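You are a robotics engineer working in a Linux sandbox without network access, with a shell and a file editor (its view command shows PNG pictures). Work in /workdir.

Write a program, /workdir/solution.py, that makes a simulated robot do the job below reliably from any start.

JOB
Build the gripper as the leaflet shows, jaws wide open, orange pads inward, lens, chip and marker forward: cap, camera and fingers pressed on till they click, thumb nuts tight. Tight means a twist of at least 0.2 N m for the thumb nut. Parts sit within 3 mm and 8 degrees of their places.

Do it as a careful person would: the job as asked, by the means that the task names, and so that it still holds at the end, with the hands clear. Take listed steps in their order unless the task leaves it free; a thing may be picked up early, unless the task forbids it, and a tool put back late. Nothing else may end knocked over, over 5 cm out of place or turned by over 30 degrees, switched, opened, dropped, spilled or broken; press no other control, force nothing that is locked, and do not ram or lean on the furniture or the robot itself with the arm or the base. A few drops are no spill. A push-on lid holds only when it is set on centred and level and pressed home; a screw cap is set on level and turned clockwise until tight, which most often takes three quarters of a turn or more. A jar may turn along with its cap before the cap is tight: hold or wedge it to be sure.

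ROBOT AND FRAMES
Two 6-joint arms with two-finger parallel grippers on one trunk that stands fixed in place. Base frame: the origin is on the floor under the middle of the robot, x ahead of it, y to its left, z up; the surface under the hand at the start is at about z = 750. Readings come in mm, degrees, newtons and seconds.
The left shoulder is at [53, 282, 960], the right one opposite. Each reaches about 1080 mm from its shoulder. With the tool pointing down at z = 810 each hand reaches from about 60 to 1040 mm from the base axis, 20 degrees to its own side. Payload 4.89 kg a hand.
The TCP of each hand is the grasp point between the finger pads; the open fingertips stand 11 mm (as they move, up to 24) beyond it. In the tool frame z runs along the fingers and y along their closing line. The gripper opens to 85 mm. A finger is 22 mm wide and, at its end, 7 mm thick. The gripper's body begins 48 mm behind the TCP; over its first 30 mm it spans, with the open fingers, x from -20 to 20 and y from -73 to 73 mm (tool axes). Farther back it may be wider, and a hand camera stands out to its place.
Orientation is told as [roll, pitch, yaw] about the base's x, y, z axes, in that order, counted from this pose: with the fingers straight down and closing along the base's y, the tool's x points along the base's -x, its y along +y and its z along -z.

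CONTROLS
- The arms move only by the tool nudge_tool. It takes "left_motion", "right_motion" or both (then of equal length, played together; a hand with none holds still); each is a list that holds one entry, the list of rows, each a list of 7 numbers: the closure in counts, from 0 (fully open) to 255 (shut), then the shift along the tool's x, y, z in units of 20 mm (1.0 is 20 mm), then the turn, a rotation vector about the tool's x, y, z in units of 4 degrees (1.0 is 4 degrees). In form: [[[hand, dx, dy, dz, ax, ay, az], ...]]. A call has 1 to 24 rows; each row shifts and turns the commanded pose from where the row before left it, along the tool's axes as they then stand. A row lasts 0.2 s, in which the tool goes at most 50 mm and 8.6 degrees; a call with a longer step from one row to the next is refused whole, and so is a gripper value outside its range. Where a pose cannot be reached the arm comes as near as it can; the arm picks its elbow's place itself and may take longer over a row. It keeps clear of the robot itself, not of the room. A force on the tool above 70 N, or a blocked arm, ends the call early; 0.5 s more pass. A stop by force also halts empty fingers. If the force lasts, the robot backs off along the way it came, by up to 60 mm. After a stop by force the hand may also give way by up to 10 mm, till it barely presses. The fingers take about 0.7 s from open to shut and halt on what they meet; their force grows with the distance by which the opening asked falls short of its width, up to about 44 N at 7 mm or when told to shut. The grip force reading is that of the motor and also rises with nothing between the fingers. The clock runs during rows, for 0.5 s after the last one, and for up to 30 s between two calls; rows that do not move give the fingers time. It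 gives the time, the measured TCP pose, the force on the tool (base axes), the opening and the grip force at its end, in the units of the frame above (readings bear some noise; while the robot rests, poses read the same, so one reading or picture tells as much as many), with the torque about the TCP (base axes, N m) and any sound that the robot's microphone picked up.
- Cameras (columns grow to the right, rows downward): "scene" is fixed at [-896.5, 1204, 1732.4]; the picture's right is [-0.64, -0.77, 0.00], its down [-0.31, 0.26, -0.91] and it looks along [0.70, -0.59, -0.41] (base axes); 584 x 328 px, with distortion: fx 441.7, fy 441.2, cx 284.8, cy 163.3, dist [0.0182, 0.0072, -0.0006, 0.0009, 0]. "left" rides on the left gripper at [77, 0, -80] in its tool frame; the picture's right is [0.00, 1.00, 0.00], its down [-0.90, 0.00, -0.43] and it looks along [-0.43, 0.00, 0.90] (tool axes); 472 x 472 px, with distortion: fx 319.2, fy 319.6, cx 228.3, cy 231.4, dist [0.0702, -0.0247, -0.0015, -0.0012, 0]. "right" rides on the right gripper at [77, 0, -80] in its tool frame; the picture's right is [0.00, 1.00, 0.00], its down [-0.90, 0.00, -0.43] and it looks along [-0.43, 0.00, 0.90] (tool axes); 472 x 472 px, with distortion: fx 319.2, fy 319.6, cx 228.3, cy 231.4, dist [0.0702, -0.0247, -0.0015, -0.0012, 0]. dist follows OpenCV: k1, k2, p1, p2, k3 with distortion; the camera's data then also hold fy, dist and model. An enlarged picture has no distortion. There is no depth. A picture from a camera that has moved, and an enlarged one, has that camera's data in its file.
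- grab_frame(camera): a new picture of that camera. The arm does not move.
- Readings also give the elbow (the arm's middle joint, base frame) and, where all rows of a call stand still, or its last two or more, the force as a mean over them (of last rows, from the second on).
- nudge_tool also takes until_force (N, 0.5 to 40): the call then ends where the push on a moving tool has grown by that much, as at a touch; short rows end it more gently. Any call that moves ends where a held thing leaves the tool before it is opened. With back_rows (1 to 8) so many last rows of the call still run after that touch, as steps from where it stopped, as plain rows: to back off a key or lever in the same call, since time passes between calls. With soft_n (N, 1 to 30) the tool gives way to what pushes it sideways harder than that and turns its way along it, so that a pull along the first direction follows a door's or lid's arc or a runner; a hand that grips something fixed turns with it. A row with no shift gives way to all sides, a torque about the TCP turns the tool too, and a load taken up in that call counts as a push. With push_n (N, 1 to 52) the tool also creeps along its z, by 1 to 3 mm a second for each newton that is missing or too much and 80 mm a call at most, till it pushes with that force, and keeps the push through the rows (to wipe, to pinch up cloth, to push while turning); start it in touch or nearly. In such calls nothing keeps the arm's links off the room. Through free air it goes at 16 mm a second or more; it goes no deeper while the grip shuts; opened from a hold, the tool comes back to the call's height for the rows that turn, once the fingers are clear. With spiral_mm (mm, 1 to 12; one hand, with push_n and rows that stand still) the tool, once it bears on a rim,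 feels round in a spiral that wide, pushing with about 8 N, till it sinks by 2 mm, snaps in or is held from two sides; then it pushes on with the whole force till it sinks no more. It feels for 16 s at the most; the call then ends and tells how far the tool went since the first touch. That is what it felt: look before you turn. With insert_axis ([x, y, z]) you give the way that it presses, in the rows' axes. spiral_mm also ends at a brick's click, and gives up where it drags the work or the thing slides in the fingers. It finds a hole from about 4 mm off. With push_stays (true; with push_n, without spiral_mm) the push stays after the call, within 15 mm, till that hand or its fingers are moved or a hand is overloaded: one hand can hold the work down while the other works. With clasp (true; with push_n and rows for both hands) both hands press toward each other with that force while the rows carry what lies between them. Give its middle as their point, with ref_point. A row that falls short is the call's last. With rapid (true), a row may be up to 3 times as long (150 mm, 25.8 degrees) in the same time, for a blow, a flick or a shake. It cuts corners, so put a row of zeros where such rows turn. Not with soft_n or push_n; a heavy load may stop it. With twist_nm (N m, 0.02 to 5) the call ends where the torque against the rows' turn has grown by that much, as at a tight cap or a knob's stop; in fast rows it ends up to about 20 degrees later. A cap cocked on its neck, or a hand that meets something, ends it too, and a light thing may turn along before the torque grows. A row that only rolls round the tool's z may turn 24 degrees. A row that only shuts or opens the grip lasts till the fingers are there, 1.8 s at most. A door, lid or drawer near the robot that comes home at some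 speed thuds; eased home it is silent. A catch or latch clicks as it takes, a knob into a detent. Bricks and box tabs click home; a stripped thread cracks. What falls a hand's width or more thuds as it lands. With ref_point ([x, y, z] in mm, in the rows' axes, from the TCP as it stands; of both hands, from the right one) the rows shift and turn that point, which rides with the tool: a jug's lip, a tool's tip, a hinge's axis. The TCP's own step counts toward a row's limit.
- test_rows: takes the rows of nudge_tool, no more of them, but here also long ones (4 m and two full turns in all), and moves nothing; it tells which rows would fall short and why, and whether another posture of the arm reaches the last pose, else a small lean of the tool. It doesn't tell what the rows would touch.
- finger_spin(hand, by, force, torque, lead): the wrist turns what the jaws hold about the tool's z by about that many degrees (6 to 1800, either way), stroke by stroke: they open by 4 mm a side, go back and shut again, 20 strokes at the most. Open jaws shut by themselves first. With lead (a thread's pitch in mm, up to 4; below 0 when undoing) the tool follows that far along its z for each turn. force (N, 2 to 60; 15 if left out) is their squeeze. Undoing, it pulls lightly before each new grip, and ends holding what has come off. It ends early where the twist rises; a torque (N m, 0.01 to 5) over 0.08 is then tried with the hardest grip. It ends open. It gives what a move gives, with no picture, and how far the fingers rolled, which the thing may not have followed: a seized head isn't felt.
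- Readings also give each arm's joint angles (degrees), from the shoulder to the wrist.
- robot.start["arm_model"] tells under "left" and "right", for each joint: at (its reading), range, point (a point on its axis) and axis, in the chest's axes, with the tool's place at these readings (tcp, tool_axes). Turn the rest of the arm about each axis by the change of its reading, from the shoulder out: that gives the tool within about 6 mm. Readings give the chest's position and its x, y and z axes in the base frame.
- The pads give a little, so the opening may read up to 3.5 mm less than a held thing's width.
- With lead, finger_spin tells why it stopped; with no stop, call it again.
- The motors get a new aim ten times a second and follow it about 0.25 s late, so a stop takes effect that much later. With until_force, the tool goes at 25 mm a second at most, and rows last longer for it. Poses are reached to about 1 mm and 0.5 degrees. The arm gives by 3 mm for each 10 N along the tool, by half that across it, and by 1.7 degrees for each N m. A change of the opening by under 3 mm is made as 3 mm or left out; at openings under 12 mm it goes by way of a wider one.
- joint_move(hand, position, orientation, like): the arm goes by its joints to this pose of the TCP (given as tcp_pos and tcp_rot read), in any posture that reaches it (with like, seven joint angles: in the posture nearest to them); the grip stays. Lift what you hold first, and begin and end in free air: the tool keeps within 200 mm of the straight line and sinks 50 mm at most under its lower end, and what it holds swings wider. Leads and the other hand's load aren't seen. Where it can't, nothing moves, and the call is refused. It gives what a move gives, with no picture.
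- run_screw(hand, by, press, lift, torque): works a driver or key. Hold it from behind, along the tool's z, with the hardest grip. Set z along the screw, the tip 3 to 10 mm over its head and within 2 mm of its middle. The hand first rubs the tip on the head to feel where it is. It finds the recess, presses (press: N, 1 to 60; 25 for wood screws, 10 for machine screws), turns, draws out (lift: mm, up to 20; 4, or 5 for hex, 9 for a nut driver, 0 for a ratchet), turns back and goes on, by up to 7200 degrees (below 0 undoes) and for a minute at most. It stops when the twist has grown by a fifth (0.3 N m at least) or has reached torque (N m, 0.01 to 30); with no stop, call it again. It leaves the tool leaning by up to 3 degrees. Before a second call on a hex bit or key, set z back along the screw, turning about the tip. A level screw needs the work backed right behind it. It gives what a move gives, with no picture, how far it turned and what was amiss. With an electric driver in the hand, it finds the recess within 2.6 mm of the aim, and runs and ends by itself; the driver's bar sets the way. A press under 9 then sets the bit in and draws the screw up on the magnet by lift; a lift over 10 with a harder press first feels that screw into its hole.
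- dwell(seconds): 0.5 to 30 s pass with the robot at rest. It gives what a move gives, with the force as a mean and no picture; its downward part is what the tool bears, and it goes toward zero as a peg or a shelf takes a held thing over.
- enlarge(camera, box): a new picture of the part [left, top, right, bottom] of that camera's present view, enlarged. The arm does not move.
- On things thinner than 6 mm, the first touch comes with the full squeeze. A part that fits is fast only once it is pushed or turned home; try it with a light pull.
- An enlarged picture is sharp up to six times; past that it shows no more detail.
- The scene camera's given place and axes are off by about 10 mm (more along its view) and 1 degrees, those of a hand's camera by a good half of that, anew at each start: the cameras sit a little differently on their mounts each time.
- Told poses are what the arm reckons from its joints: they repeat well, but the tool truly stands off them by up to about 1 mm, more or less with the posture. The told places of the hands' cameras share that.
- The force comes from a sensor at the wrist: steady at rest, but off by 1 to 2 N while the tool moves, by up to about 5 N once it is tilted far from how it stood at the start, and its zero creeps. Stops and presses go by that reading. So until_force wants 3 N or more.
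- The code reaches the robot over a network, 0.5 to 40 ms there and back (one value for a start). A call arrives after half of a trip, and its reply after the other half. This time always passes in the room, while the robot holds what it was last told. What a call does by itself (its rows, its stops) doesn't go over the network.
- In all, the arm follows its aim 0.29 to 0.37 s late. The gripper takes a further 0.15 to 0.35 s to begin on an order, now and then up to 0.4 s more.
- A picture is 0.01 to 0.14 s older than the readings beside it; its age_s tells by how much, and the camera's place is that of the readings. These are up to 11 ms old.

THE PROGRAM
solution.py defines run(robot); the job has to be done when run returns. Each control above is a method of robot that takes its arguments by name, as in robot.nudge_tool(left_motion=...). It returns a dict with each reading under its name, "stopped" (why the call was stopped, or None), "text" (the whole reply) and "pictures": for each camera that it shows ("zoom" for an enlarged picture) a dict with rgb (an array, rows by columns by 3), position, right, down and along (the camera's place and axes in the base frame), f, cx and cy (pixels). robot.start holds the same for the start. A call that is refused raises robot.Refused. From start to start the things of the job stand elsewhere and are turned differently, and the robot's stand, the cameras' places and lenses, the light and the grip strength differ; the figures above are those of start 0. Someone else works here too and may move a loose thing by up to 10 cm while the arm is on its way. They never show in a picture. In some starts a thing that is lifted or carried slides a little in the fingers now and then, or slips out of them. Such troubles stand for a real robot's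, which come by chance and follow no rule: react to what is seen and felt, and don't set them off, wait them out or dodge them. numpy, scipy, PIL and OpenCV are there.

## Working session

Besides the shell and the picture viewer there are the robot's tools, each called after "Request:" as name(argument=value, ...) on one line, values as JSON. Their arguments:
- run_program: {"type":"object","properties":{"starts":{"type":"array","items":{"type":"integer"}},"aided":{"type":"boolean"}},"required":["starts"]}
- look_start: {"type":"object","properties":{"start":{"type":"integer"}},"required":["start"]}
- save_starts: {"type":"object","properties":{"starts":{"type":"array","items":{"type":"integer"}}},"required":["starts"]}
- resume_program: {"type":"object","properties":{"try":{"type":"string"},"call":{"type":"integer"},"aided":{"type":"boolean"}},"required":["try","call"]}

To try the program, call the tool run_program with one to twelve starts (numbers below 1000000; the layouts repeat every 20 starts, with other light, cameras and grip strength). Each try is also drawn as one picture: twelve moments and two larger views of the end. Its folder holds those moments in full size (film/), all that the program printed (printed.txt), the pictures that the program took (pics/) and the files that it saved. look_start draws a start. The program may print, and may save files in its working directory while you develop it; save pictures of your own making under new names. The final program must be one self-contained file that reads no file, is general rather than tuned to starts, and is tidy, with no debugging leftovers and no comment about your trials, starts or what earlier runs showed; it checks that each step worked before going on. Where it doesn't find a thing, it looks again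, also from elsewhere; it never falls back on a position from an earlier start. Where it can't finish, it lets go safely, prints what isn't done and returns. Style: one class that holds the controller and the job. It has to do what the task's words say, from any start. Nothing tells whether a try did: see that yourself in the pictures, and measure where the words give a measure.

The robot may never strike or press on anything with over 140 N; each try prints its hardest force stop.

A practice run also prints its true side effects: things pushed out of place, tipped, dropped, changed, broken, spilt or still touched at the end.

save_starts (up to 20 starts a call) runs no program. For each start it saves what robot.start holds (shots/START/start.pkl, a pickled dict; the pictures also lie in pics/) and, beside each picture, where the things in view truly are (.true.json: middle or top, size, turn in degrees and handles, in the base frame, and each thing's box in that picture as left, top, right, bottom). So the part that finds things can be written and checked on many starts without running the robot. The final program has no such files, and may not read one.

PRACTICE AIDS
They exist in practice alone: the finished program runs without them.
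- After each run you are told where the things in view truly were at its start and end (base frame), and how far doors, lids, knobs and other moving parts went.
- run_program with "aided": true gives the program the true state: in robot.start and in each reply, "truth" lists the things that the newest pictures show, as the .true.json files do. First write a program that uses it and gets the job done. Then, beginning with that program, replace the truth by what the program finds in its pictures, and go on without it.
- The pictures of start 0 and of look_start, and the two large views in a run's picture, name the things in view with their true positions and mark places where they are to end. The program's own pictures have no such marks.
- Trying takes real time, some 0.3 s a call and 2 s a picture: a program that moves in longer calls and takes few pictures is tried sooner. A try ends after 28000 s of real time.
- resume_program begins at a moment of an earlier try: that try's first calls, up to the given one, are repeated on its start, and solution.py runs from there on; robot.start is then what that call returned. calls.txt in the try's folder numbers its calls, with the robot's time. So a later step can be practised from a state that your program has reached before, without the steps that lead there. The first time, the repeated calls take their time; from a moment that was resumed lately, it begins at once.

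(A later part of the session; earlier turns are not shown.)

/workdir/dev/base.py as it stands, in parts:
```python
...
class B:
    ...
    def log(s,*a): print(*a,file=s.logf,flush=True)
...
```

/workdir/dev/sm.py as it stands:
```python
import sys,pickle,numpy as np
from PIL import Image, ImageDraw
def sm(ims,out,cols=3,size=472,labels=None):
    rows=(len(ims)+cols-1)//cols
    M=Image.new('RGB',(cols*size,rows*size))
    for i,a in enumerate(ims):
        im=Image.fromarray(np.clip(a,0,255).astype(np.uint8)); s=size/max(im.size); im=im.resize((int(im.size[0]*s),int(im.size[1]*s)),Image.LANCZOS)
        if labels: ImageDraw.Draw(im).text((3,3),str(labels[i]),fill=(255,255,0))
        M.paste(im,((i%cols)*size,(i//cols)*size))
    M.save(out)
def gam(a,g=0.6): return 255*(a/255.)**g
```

View /workdir/pics/a.png

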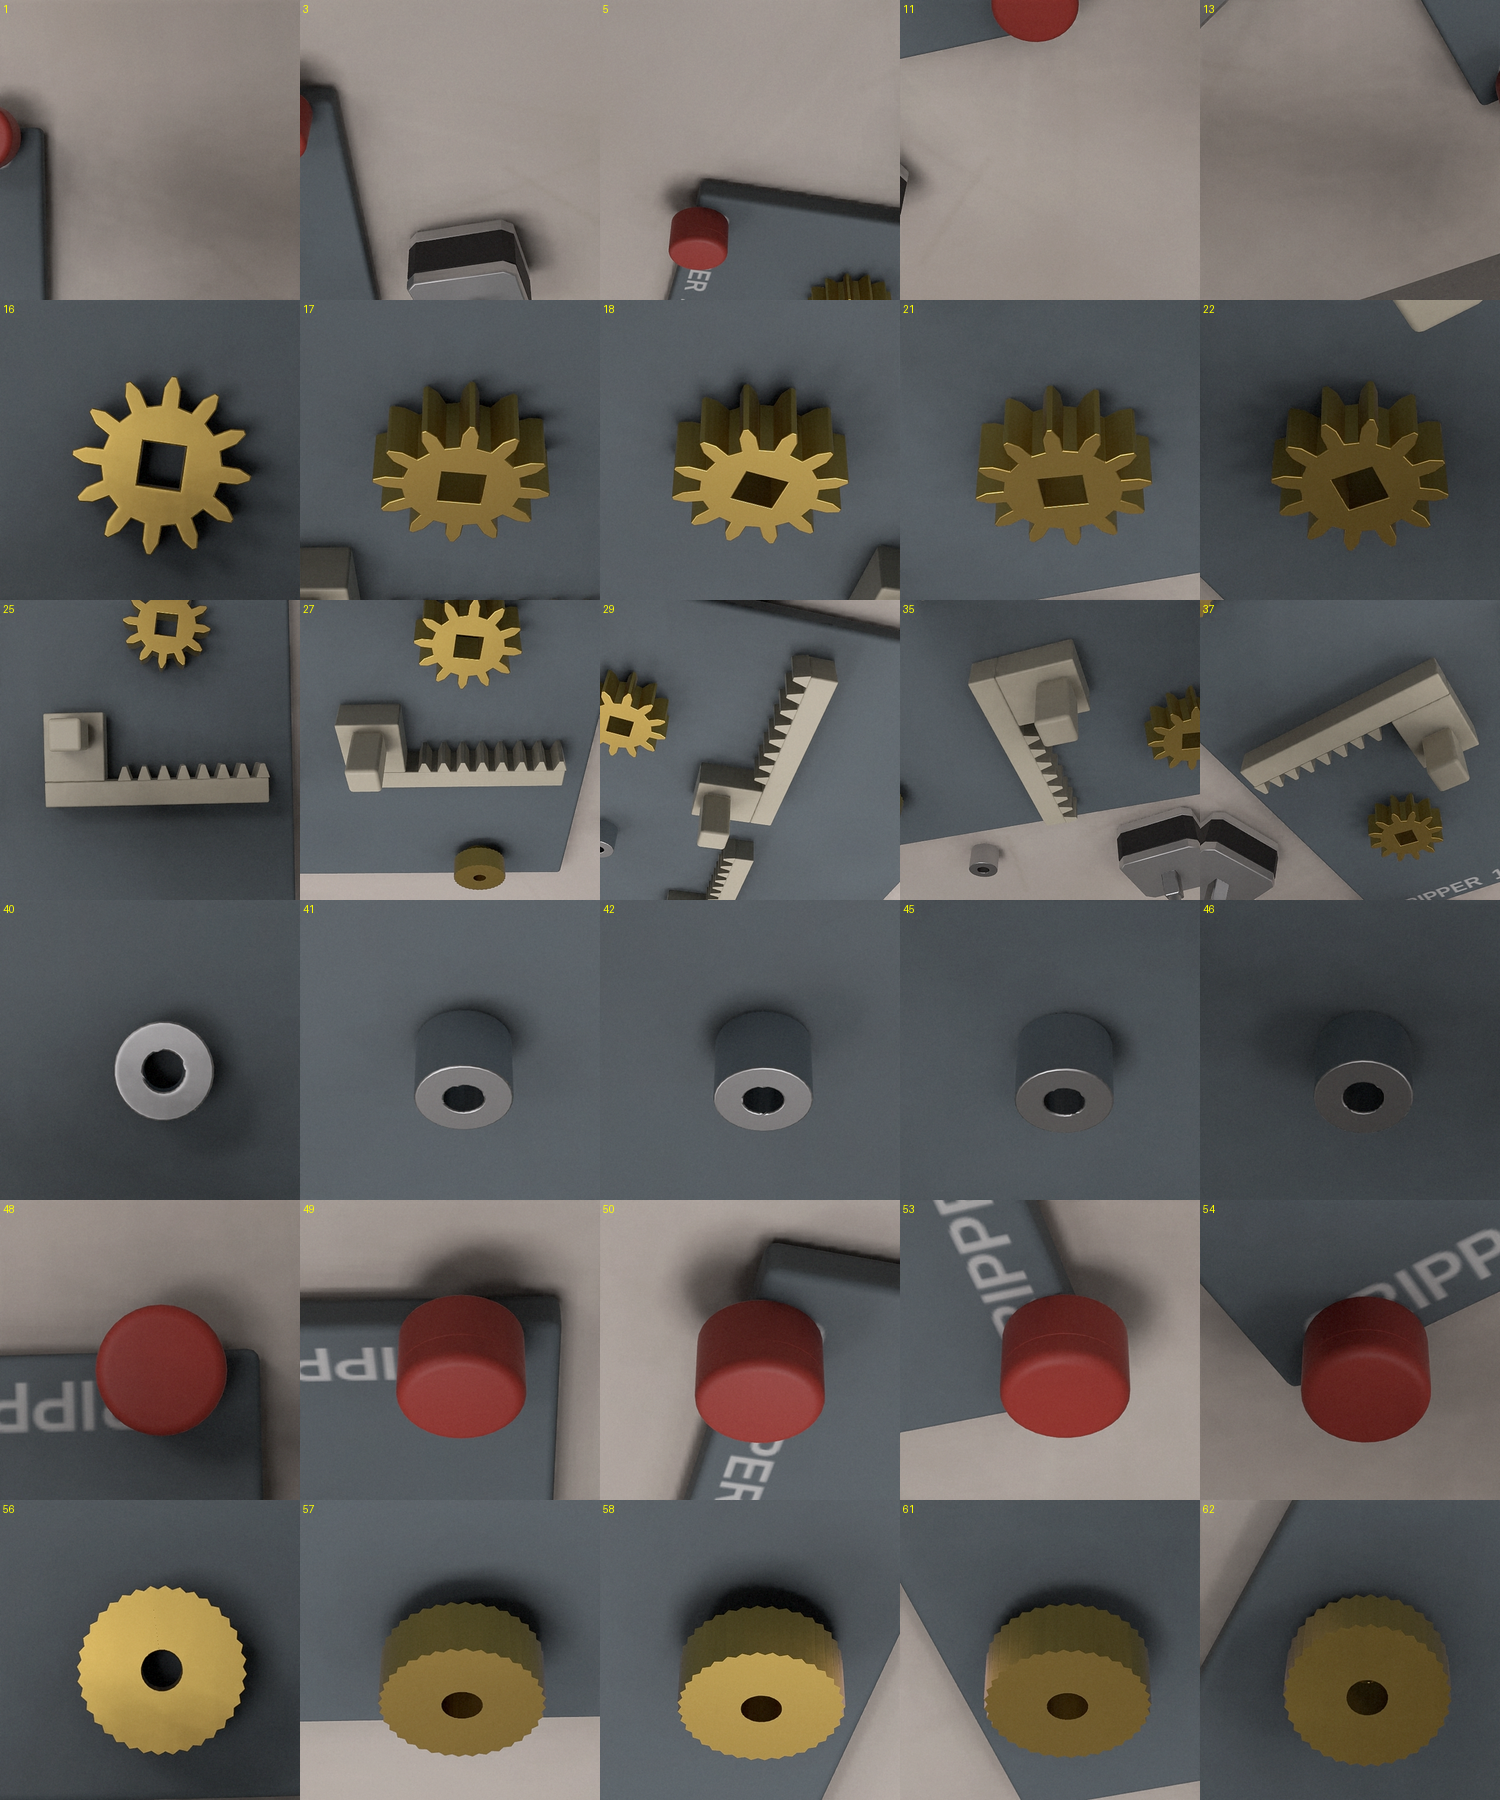

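View /workdir/pics/b.png

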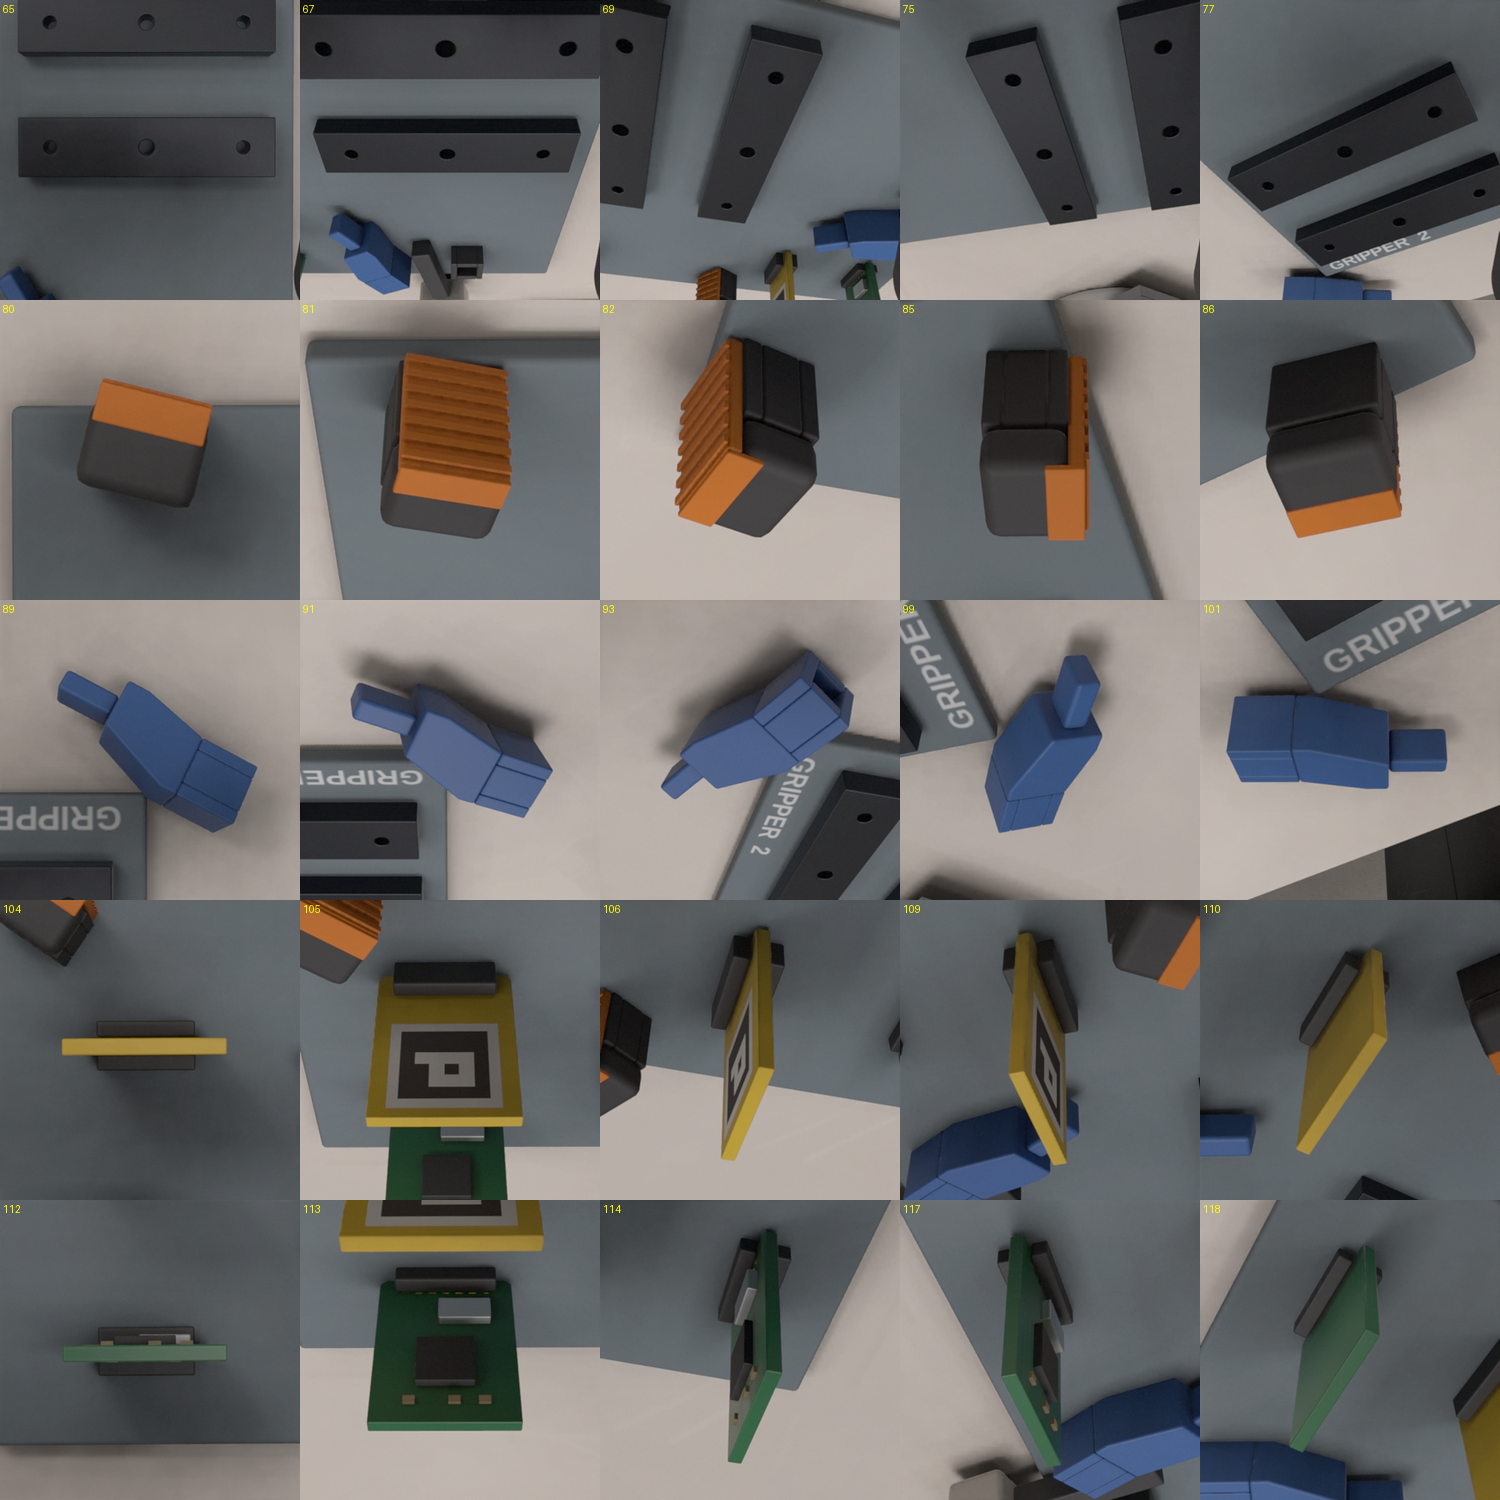

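```bash
cd /workdir; python3 -c "
import sys;sys.path.insert(0,'dev')
from sm import *
ims=[];L=[]
def add(st,tag,ks):
    S=pickle.load(open(f'runs/009_start{st}/shots.pkl','rb'))
    I=[i for i,s in enumerate(S) if s['tag']==tag]
    for k in ks: ims.append(gam(S[I[k]]['rgb'],.65)); L.append(f'{st}:{I[k]}')
add(2,'motor',[0,1,2,3,5]);add(2,'tip',[0,1,2,3,5]);add(2,'finger',[0,1,2,4]);add(2,'roller',[2]);add(7,'cap',[0,1,2,3,5]);add(4,'camera',[0,1,2,3,4,5,6,7]);add(4,'nut',[1,2])
sm(ims,'pics/a.png',5,300,L)
"
```

```text
(no output)
```

View /workdir/pics/a.png

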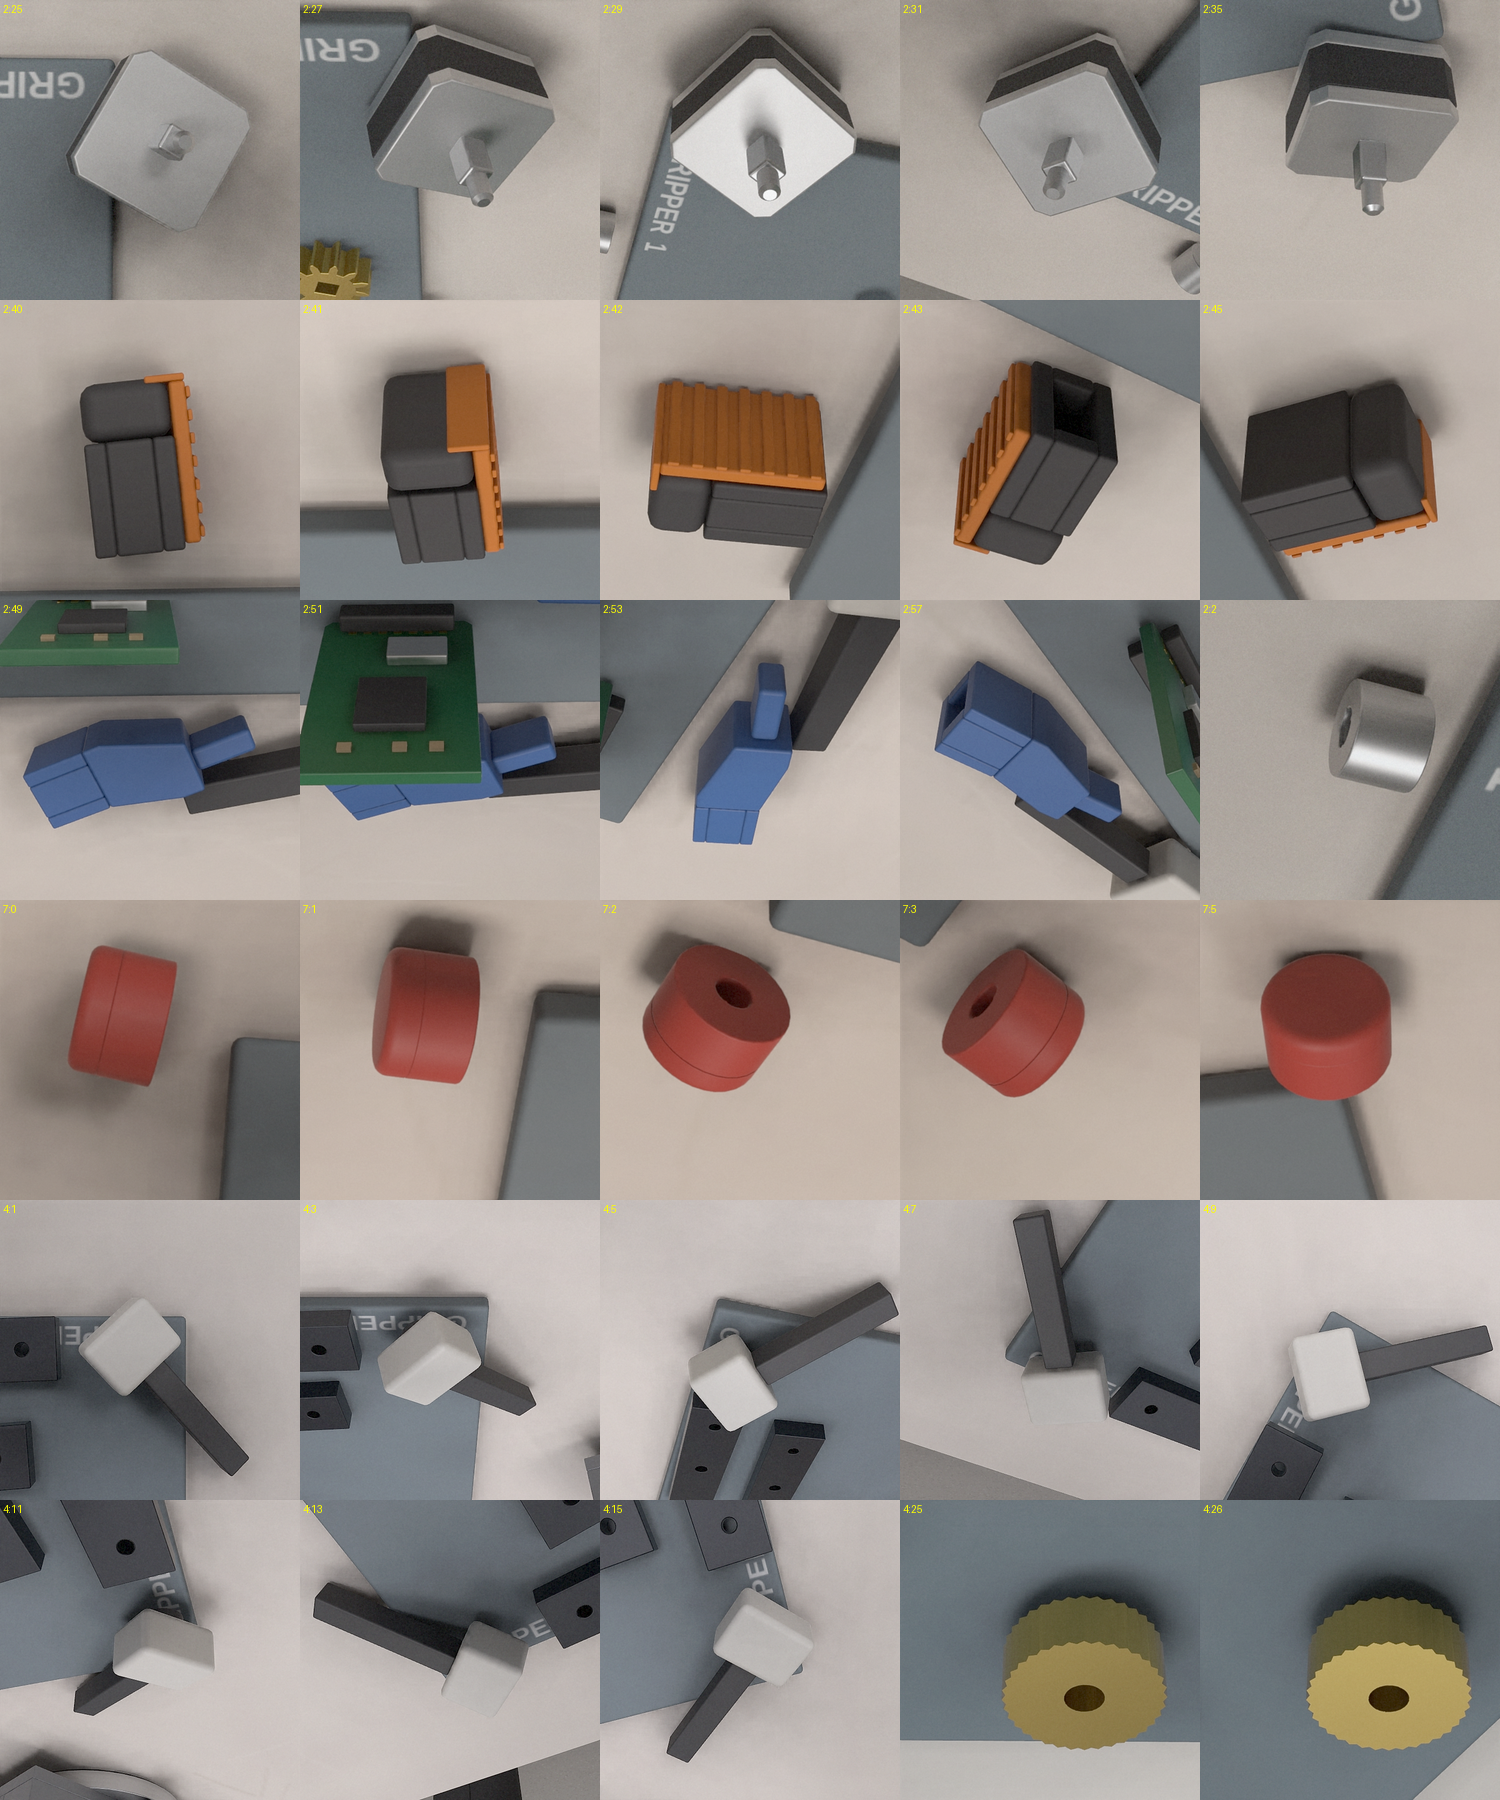

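```bash
cd /workdir
cat > dev/geom.py <<'EOF'
import numpy as np
import cv2
from scipy.spatial import ConvexHull
from scipy.spatial.transform import Rotation


# ---------------------------------------------------------------- poses

def pose(position=(0, 0, 0), turn=None):
    """A 4 x 4 pose from a position and a rotation matrix."""
    out = np.eye(4)
    out[:3, 3] = position
    if turn is not None:
        out[:3, :3] = turn
    return out


def spin(axis, degrees):
    """The rotation matrix about an axis ('x', 'y', 'z' or a vector)."""
    axis = np.eye(3)['xyz'.index(axis)] if isinstance(axis, str) else unit(axis)
    return Rotation.from_rotvec(axis * np.radians(degrees)).as_matrix()


def turned(axis, degrees):
    return pose(turn=spin(axis, degrees))


def inverse(t):
    return pose(-t[:3, :3].T @ t[:3, 3], t[:3, :3].T)


def apply(t, points):
    return np.asarray(points, float) @ t[:3, :3].T + t[:3, 3]


def unit(v):
    v = np.asarray(v, float)
    return v / (np.linalg.norm(v, axis=-1, keepdims=True) + 1e-12)


def rotvec(turn):
    return Rotation.from_matrix(turn[:3, :3]).as_rotvec()


def angle_between(a, b):
    """The angle in degrees between two orientations."""
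    return np.degrees(np.arccos(np.clip((np.sum(a[:3, :3] * b[:3, :3]) - 1) / 2, -1, 1)))


def twist(step):
    """A small pose from a shift (mm) and a rotation vector (radians)."""
    return pose(step[:3], Rotation.from_rotvec(step[3:]).as_matrix())


# ---------------------------------------------------------------- shapes

class Solid:
    """A convex piece of a shape: its planes, its edges and its colour."""

    def __init__(self, corners, colour=None, bevel=0.0):
        self.corners = np.asarray(corners, float)
        self.colour, self.bevel = colour, bevel
        hull = ConvexHull(self.corners)
        _, first, face = np.unique(np.round(hull.equations, 5) + 0.0, axis=0, return_index=True, return_inverse=True)
        self.planes = hull.equations[first]
        self.triangles = self.corners[hull.simplices]
        self.normals = hull.equations[:, :3]
        self.edges = []
        for i, neighbours in enumerate(hull.neighbors):
            for k, j in enumerate(neighbours):
                if i < j and face.flat[i] != face.flat[j]:
                    a, b = self.corners[np.delete(hull.simplices[i], k)]
                    self.edges.append((a, b, self.normals[i], self.normals[j]))

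    def depth(self, points):
        """About how far the points lie outside (negative: inside)."""
        return (points @ self.planes[:, :3].T + self.planes[:, 3]).max(axis=-1)


def prism(outline, z0, z1, colour=None, bevel=0.0, at=None):
    corners = [(x, y, z) for x, y in outline for z in (z0, z1)]
    return Solid(corners if at is None else apply(at, corners), colour, bevel)


def box(x0, x1, y0, y1, z0, z1, colour=None, bevel=0.0, at=None):
    return prism([(x0, y0), (x1, y0), (x1, y1), (x0, y1)], z0, z1, colour, bevel, at)


def ring(radius, sides, x=0.0, y=0.0):
    angles = np.arange(sides) * 2 * np.pi / sides
    return np.c_[x + radius * np.cos(angles), y + radius * np.sin(angles)]


def rod(radius, z0, z1, colour=None, bevel=0.0, x=0.0, y=0.0, at=None):
    return prism(ring(radius, 36 if radius > 5 else 20, x, y), z0, z1, colour, bevel, at)


class Shape:
    """A rigid thing: solids less holes, with points along its edges and on its faces."""

    def __init__(self, solids, holes=(), spacing=1.0):
        self.solids, self.holes = list(solids), list(holes)
        pieces = self.solids + self.holes
        self.planes = np.vstack([s.planes for s in pieces])
        self.starts = np.cumsum([0] + [len(s.planes) for s in pieces[:-1]])
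        self.corners = np.vstack([s.corners for s in self.solids])
        self.middle = (self.corners.min(0) + self.corners.max(0)) / 2
        self.radius = np.linalg.norm(self.corners - self.middle, axis=1).max()
        self.spacing = spacing
        self._sample_edges()

    def depths(self, points):
        return np.maximum.reduceat(points @ self.planes[:, :3].T + self.planes[:, 3], self.starts, axis=1)

    def distance(self, points):
        """About how far the points lie outside the shape (negative: inside)."""
        depths, n = self.depths(points), len(self.solids)
        outside = depths[:, :n].min(1)
        return np.maximum(outside, -depths[:, n:].min(1)) if self.holes else outside

    def owner(self, points):
        """The number of the last solid that holds each point, or -1."""
        inside, n = self.depths(points) < 0, len(self.solids)
        last = (inside[:, :n] * np.arange(1, n + 1)).max(1) - 1
        return np.where(inside[:, n:].any(1), -1, last)

    def _sample_edges(self):
        rows = []
        for piece in self.solids + self.holes:
            for a, b, n1, n2 in piece.edges:
                count = max(1, int(round(np.linalg.norm(b - a) / self.spacing)))
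                for share in (np.arange(count) + 0.5) / count:
                    rows.append(np.r_[a + (b - a) * share, unit(b - a), n1, n2, piece.bevel, piece in self.holes])
        rows = np.array(rows)
        point, n1, n2, hole = rows[:, :3], rows[:, 6:9], rows[:, 9:12], rows[:, 13] > 0
        cosine = np.sum(n1 * n2, axis=1, keepdims=True)
        off1, off2 = unit(n1 - cosine * n2), unit(n2 - cosine * n1)
        around = np.array([self.owner(point + 0.04 * (i * off1 + j * off2)) for i, j in ((-1, -1), (1, -1), (-1, 1), (1, 1))]).T
        filled = around >= 0
        count = filled.sum(1)
        colours = np.array([hash(s.colour) for s in self.solids] + [0])[around]
        seam = (count == 2) & (colours.max(1, where=filled, initial=np.iinfo(int).min) != colours.min(1, where=filled, initial=np.iinfo(int).max))
        lone = np.where(count == 1, filled.argmax(1), filled.argmin(1))
        flip = np.where(count == 1, 1, -1)[:, None]
        n1 = n1 * flip * np.where(lone % 2 == 0, 1, -1)[:, None]
        n2 = n2 * flip * np.where(lone < 2, 1, -1)[:, None]
        first_out = filled[:, 0] & filled[:, 2] | filled[:, 1] & filled[:, 3]
        flat = np.where(first_out[:, None], rows[:, 6:9], rows[:, 9:12]) * np.where(filled[:, 0], 1, -1)[:, None]
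        n1[seam], n2[seam] = flat[seam], flat[seam]
        smooth = (cosine[:, 0] > 0.94) & ~seam
        keep = ((count == 1) | (count == 3) | seam) & ~(smooth & (hole | (count != 1)))
        _, unique = np.unique(np.round(point[keep] / (0.3 * self.spacing)), axis=0, return_index=True)
        keep = np.flatnonzero(keep)[np.sort(unique)]
        self.point, self.tangent, self.n1, self.n2 = point[keep], rows[keep, 3:6], n1[keep], n2[keep]
        self.convex, self.smooth = count[keep] == 1, smooth[keep]
        self.bevel = rows[keep, 12] * (self.convex & ~self.smooth)

    def blocks(self, points, eye):
        """Which of the points the shape hides from the eye (both in its own frame)."""
        height = points @ self.planes[:, :3].T + self.planes[:, 3]
        rate = (self.planes[:, :3] @ eye + self.planes[:, 3]) - height
        rate[np.abs(rate) < 1e-9] = 1e-9
        cross = -height / rate
        enter = np.maximum(np.maximum.reduceat(np.where(rate < 0, cross, -1.0), self.starts, axis=1), 0)
        leave = np.minimum(np.minimum.reduceat(np.where(rate > 0, cross, 2.0), self.starts, axis=1), 1)
        n = len(self.solids)
        hit = leave[:, :n] > enter[:, :n] + 1e-4
        for k in range(n, n + len(self.holes)):
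            hit &= ~((enter[:, k:k + 1] <= enter[:, :n] + 1e-3) & (leave[:, k:k + 1] >= leave[:, :n] - 1e-3))
        return hit.any(1)

    def edges_from(self, eye, limit=None):
        """The edge points that the eye sees, their tangents, and whether they are on the outline."""
        ray = unit(eye - self.point)
        face1, face2 = np.sum(ray * self.n1, axis=1), np.sum(ray * self.n2, axis=1)
        outline = self.convex & (face1 * face2 <= 0)
        index = np.flatnonzero(outline | (~self.smooth & (np.minimum(face1, face2) > 0)))
        if limit and len(index) > limit:
            index = index[np.linspace(0, len(index) - 1, limit).astype(int)]
        outward = unit(self.n1[index] + self.n2[index])
        seen = ~self.blocks(self.point[index] + 0.1 * outward, eye)
        index, outward = index[seen], outward[seen]
        side = unit(np.cross(self.tangent[index], ray[index]))
        side *= np.where(np.sum(side * outward, axis=1) < 0, -1, 1)[:, None]
        bevel = self.bevel[index, None]
        axis = self.point[index] - bevel * outward / np.sum(outward * self.n1[index], axis=1, keepdims=True)
        points = axis + bevel * np.where(outline[index, None], side, outward)
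        return points, side, outline[index], self.bevel[index]


# ---------------------------------------------------------------- pictures

MOUNT = pose((77, 0, -80), np.array([[0, 1, 0], [-0.9026, 0, -0.4305], [-0.4305, 0, 0.9026]]).T)


def nearest_turn(matrix):
    u, _, vt = np.linalg.svd(matrix)
    return u @ vt


class Picture:
    """A hand camera's picture without distortion, with the pose of the camera."""

    def __init__(self, data, correction):
        self.f, self.centre = data['f'], np.array([data['cx'], data['cy']])
        rgb = data['rgb']
        if 'dist' in data:
            lens = np.array([[self.f, 0, data['cx']], [0, data['fy'], data['cy']], [0, 0, 1]])
            ideal = lens.copy()
            ideal[1, 1] = self.f
            maps = cv2.initUndistortRectifyMap(lens, np.array(data['dist']), None, ideal, rgb.shape[1::-1], cv2.CV_32F)
            rgb = cv2.remap(rgb, *maps, cv2.INTER_CUBIC, borderMode=cv2.BORDER_REPLICATE)
        self.rgb = rgb
        self.size = np.array(rgb.shape[1::-1])
        self.told = pose(data['position'], nearest_turn(np.array([data['right'], data['down'], data['along']]).T))
        self.pose = self.told @ correction
        self.tone = cv2.GaussianBlur(np.log(rgb.astype(np.float32) + 30), (0, 0), 0.8)

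    @property
    def eye(self):
        return self.pose[:3, 3]

    def project(self, points):
        local = apply(inverse(self.pose), points)
        return self.centre + self.f * local[..., :2] / np.maximum(local[..., 2:], 1)

    def shows(self, pixels, margin=3):
        return np.all((pixels >= margin) & (pixels <= self.size - 1 - margin), axis=-1)

    def rays(self, pixels):
        flat = (np.asarray(pixels, float) - self.centre) / self.f
        return np.concatenate([flat, np.ones_like(flat[..., :1])], axis=-1) @ self.pose[:3, :3].T

    def on_level(self, pixels, z):
        rays = self.rays(pixels)
        return self.eye + rays * (z - self.eye[2]) / rays[..., 2:]


def sample(image, pixels):
    pixels = pixels.astype(np.float32)
    return cv2.remap(image, pixels[..., 0], pixels[..., 1], cv2.INTER_LINEAR, borderMode=cv2.BORDER_REPLICATE)


class Edges:
    """A shape's edges in a picture, each with the steps in tone that lie near it."""

    def __init__(self, picture, shape, place, reach, hiders=(), limit=500):
        self.picture = picture
        points, sides, outline, bevel = shape.edges_from(apply(inverse(place), picture.eye), limit)
        world = apply(place, points)
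        keep = picture.shows(picture.project(world))
        for other, at in hiders:
            back = inverse(at)
            keep[keep] = ~other.blocks(apply(back, world[keep] + 0.3 * unit(picture.eye - world[keep])), apply(back, picture.eye))
        self.points, self.outline, world = points[keep], outline[keep], world[keep]
        self.pixels = picture.project(world)
        self.normals = unit(picture.project(world + 0.1 * sides[keep] @ place[:3, :3].T) - self.pixels)
        self.scale = picture.f / apply(inverse(picture.pose), world)[:, 2]
        self.blur = np.hypot(0.5 / self.scale, np.where(self.outline, 0.05, 0.1 + 0.4 * bevel[keep]))
        self.steps = self.strength = np.zeros((0, 1))
        if keep.any():
            self._find_steps(int(np.ceil(max(reach * np.median(self.scale), 2))) + 2)

    def _find_steps(self, half):
        along = np.arange(-half, half + 1)
        line = self.pixels[:, None] + along[None, :, None] * self.normals[:, None]
        tangent = self.normals[:, None, ::-1] * [1, -1]
        profile = sum(sample(self.picture.tone, line + k * tangent) for k in (-1.3, 0, 1.3)) / 3
        slope = np.linalg.norm(profile[:, 2:] - profile[:, :-2], axis=2) / 2
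        before, here, after = slope[:, :-2], slope[:, 1:-1], slope[:, 2:]
        peaks = np.where((here > before) & (here >= after) & self.picture.shows(line[:, 2:-2], 1), here, 0)
        best = np.argsort(-peaks, axis=1)[:, :4]
        shift = 0.5 * (before - after) / np.minimum(before - 2 * here + after, -1e-9)
        self.strength = np.take_along_axis(peaks, best, 1)
        self.steps = along[2:-2][best] + np.clip(np.take_along_axis(shift, best, 1), -0.5, 0.5)

    def match(self, place, width):
        """Misfits (mm) to the likeliest steps and their weights, with the shape at a place."""
        moved = np.sum((self.picture.project(apply(place, self.points)) - self.pixels) * self.normals, axis=1)
        misfit = (self.steps - moved[:, None]) / self.scale[:, None]
        spread = np.hypot(width, self.blur)
        clear = self.strength ** 2 / (self.strength ** 2 + 0.025 ** 2)
        fitness = clear * np.exp(-0.5 * (misfit / spread[:, None]) ** 2)
        best = (fitness * self.strength ** 0.3).argmax(1)[:, None]
        return np.take_along_axis(misfit, best, 1)[:, 0], np.take_along_axis(fitness, best, 1)[:, 0]

    def directions(self, place):
        """The points in the world, and the ways in which their misfits count."""
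        world = apply(place, self.points)
        flat = (self.pixels - self.picture.centre) / self.picture.f
        return world, np.c_[self.normals, -np.sum(self.normals * flat, axis=1)] @ self.picture.pose[:3, :3].T
EOF
cat > dev/devfit.py <<'EOF'
import sys,pickle,numpy as np,cv2
sys.path.insert(0,'/workdir/dev')
from geom import *
from sm import sm,gam
np.set_printoptions(precision=3,suppress=True,linewidth=160)
def overlay(pic,items,hiders=(),up=2,g=0.7):
    im=cv2.resize(gam(pic.rgb,g).astype(np.uint8),None,fx=up,fy=up,interpolation=cv2.INTER_CUBIC)
    for shape,place in items:
        e=Edges(pic,shape,place,1,hiders,None)
        for (u,v),o in zip(e.pixels,e.outline):
            cv2.circle(im,(int(((u+.5)*up-.5)*16),int(((v+.5)*up-.5)*16)),14,(255,0,0) if o else (0,255,0),-1,cv2.LINE_AA,4)
    return im
def joint(pics,shape,place,corr,sched,free_pose=(0,1,2,3,4,5),free_cam=True,perview=0):
    """pose (+camera correction) fit"""
    for reach,width in sched:
        for p in pics: p.pose=p.told@corr
        E=[Edges(p,shape,place,reach) for p in pics]; E=[e for e in E if len(e.points)]
        for it in range(4):
            H=np.eye(12)*1e-6;g=np.zeros(12);c=apply(place,shape.middle)
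            for e in E:
                r,w=e.match(place,width); X,d=e.directions(place); P=e.picture.pose
                dl=d@P[:3,:3]; Xl=apply(inverse(P),X)
                J=np.c_[d,np.cross(X-c,d),-dl,-np.cross(Xl,dl)]
                w=w/(width**2+e.blur**2); H+=J.T@(J*w[:,None]); g+=J.T@(w*r)
            idx=list(free_pose)+(list(range(6,12)) if free_cam else [])
            s=np.zeros(12); s[idx]=np.linalg.solve(H[np.ix_(idx,idx)],g[idx])
            place=pose(c)@twist(s[:6])@pose(-c)@place; corr=corr@twist(s[6:])
            for p in pics: p.pose=p.told@corr
    return place,corr,[e.match(place,0.15)[1].mean() for e in E]
def ortho(pic,place,z,x0,x1,y0,y1,res=0.15,axes=(0,1),grid=5,g=0.6):
    xs=np.arange(x0,x1,res); ys=np.arange(y1,y0,-res); X,Y=np.meshgrid(xs,ys); P=np.full(X.shape+(3,),float(z)); P[...,axes[0]]=X; P[...,axes[1]]=Y
    uv=pic.project(apply(place,P)); im=gam(cv2.remap(pic.rgb,uv[...,0].astype(np.float32),uv[...,1].astype(np.float32),cv2.INTER_CUBIC),g).astype(np.uint8)
    return im
def grid(im,x0,x1,y0,y1,res,step=5):
    im=im.copy(); o=im.copy()
    for x in np.arange(np.ceil(x0/step)*step,x1,step):
        u=int(round((x-x0)/res)); cv2.line(o,(u,0),(u,im.shape[0]),(0,255,255),1); 
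    for y in np.arange(np.ceil(y0/step)*step,y1,step):
        v=int(round((y1-y)/res)); cv2.line(o,(0,v),(im.shape[1],v),(0,255,255),1)
    im=cv2.addWeighted(im,.8,o,.2,0)
    for x in np.arange(np.ceil(x0/step/2)*step*2,x1,step*2): cv2.putText(im,'%g'%x,(int((x-x0)/res)-8,12),0,.4,(255,255,0),1)
    for y in np.arange(np.ceil(y0/step/2)*step*2,y1,step*2): cv2.putText(im,'%g'%y,(2,int((y1-y)/res)+4),0,.4,(255,255,0),1)
    return im
EOF
cat > dev/t1.py <<'EOF'
from devfit import *
S=pickle.load(open('runs/008_start1/shots.pkl','rb'))
pics=[Picture(s,np.eye(4)) for s in S if s['tag']=='body']
R=spin('z',-141)
for sg in (1,):
    place=pose([584,59,750]-R@[0,sg*5,0],R)
    sh=Shape([box(-85,85,-52,52,14,52)],spacing=2)
    sm([overlay(pics[i],[(sh,place)]) for i in (2,6,8,11)],'pics/a.png',2,700)
EOF
PYTHONPATH=dev python3 dev/t1.py
```

```text
Traceback (most recent call last):
  File "/workdir/dev/t1.py", line 1, in <module>
    from devfit import *
  File "/workdir/dev/devfit.py", line 1, in <module>
    import sys,pickle,numpy as np,cv2
ModuleNotFoundError: No module named 'cv2'
```

View /workdir/pics/a.png

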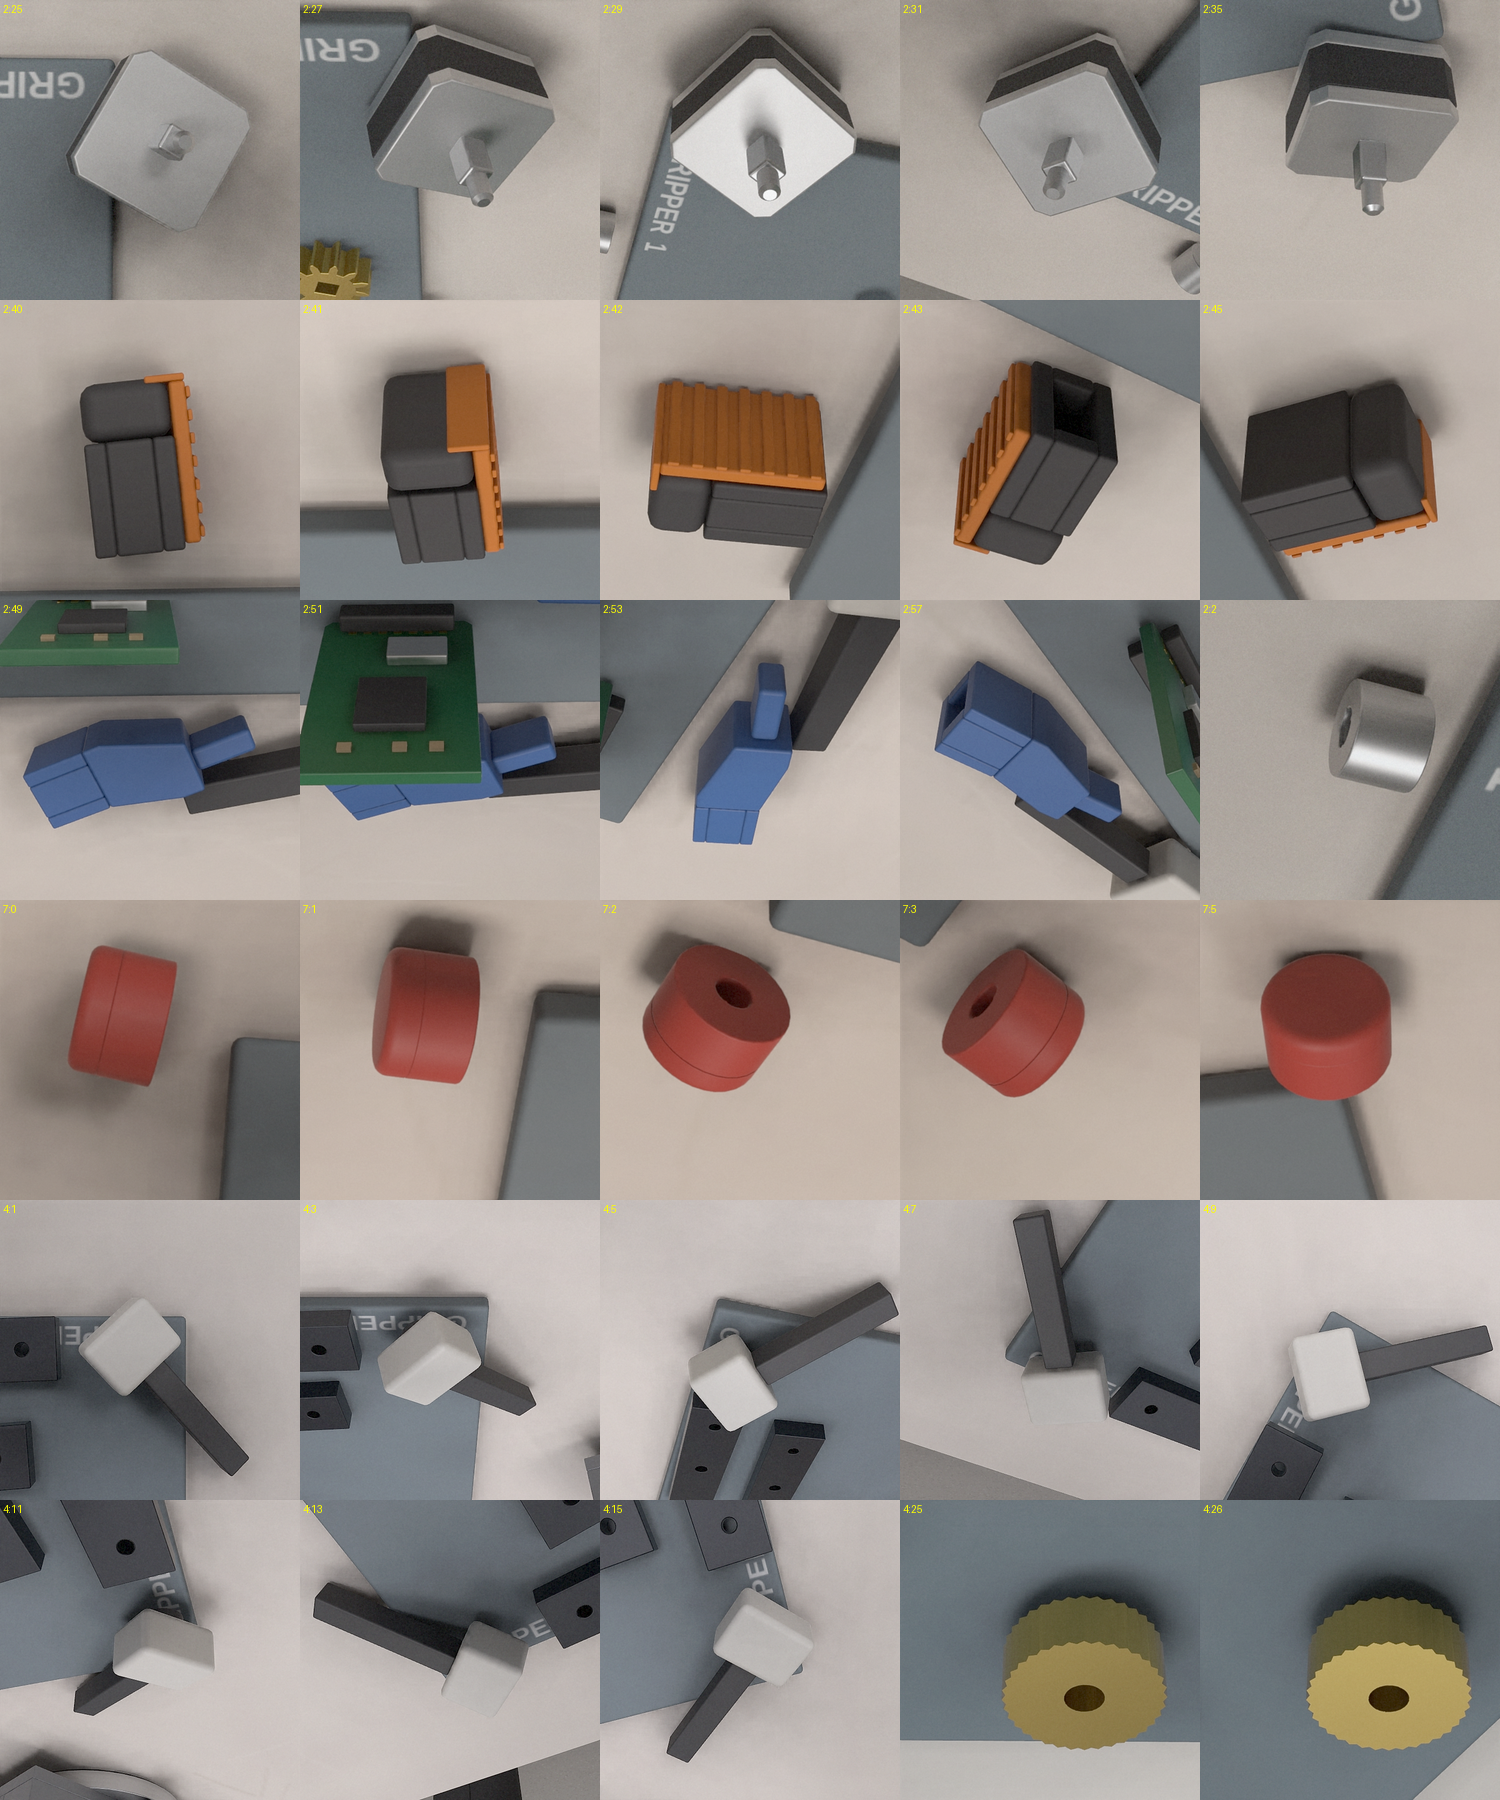

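```bash
cd /workdir; rm -f pics/*.png; cat > dev/ba.py <<'EOF'
from devfit import *
from scipy.optimize import least_squares
def ba(shots):
    pics=[Picture(s,np.eye(4)) for s in shots]
    sift=cv2.SIFT_create(contrastThreshold=0.015)
    F=[]
    for p in pics:
        g=cv2.resize(cv2.cvtColor(gam(p.rgb,.7).astype(np.uint8),cv2.COLOR_RGB2GRAY),None,fx=1,fy=1)
        k,d=sift.detectAndCompute(g,None); F.append((np.array([x.pt for x in k]).reshape(-1,2)-0.25,d))
    M=[];bf=cv2.BFMatcher()
    for i in range(len(pics)):
        for j in range(i):
            if np.linalg.norm(pics[i].eye-pics[j].eye)<20 or len(F[i][0])<3 or len(F[j][0])<3: continue
            for m,n in bf.knnMatch(F[i][1],F[j][1],k=2):
                if m.distance<0.7*n.distance: M.append((i,j,*F[i][0][m.queryIdx],*F[j][0][m.trainIdx]))
    M=np.array(M); I=M[:,0].astype(int);J=M[:,1].astype(int)
    f=np.array([p.f for p in pics]);C=np.array([p.centre for p in pics]);T=np.array([p.told for p in pics])
    a=np.c_[(M[:,2:4]-C[I])/f[I,None],np.ones(len(M))];b=np.c_[(M[:,4:6]-C[J])/f[J,None],np.ones(len(M))]
    def res(x):
        P=T@twist(np.r_[x[:3],x[3:]/300]); ra=unit(np.einsum('nij,nj->ni',P[I,:3,:3],a)); rb=unit(np.einsum('nij,nj->ni',P[J,:3,:3],b))
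        return np.sum((P[I,:3,3]-P[J,:3,3])*unit(np.cross(ra,rb)),1)
    x=np.zeros(6); ok=np.abs(res(x))<15
    for sc in (3,1,.4,.25):
        x=least_squares(lambda x:res(x)[ok],x,loss='cauchy',f_scale=sc).x; ok=np.abs(res(x))<sc*4
    print(len(M),ok.sum(),x[:3],np.degrees(x[3:]/300),np.std(res(x)[ok]))
    return twist(np.r_[x[:3],x[3:]/300])
if __name__=='__main__':
    S=pickle.load(open('runs/008_start1/shots.pkl','rb'))
    c=ba([s for s in S if s['tag'] in('body','bodyz')]); ba([s for s in S if s['tag'] in('body',)])
    pickle.dump(c,open('dev/corr1r.pkl','wb'))
    pics=[Picture(s,c) for s in S if s['tag']=='body']
    R=spin('z',-141); place=pose([584,59,750]-R@[0,5,0],R)
    sh=Shape([box(-85,85,-52,52,14,52)],spacing=2)
    sm([overlay(pics[i],[(sh,place)]) for i in (2,6,8,10)],'pics/a.png',2,600)
EOF
python3 dev/ba.py
```

```text
24346 3172 [ 3.097  1.792 -0.208] [-0.118 -0.335  0.188] 0.42730965259677983
2790 995 [ 4.176  1.939 -1.805] [-0.141 -0.483  0.277] 0.418553339313188
```

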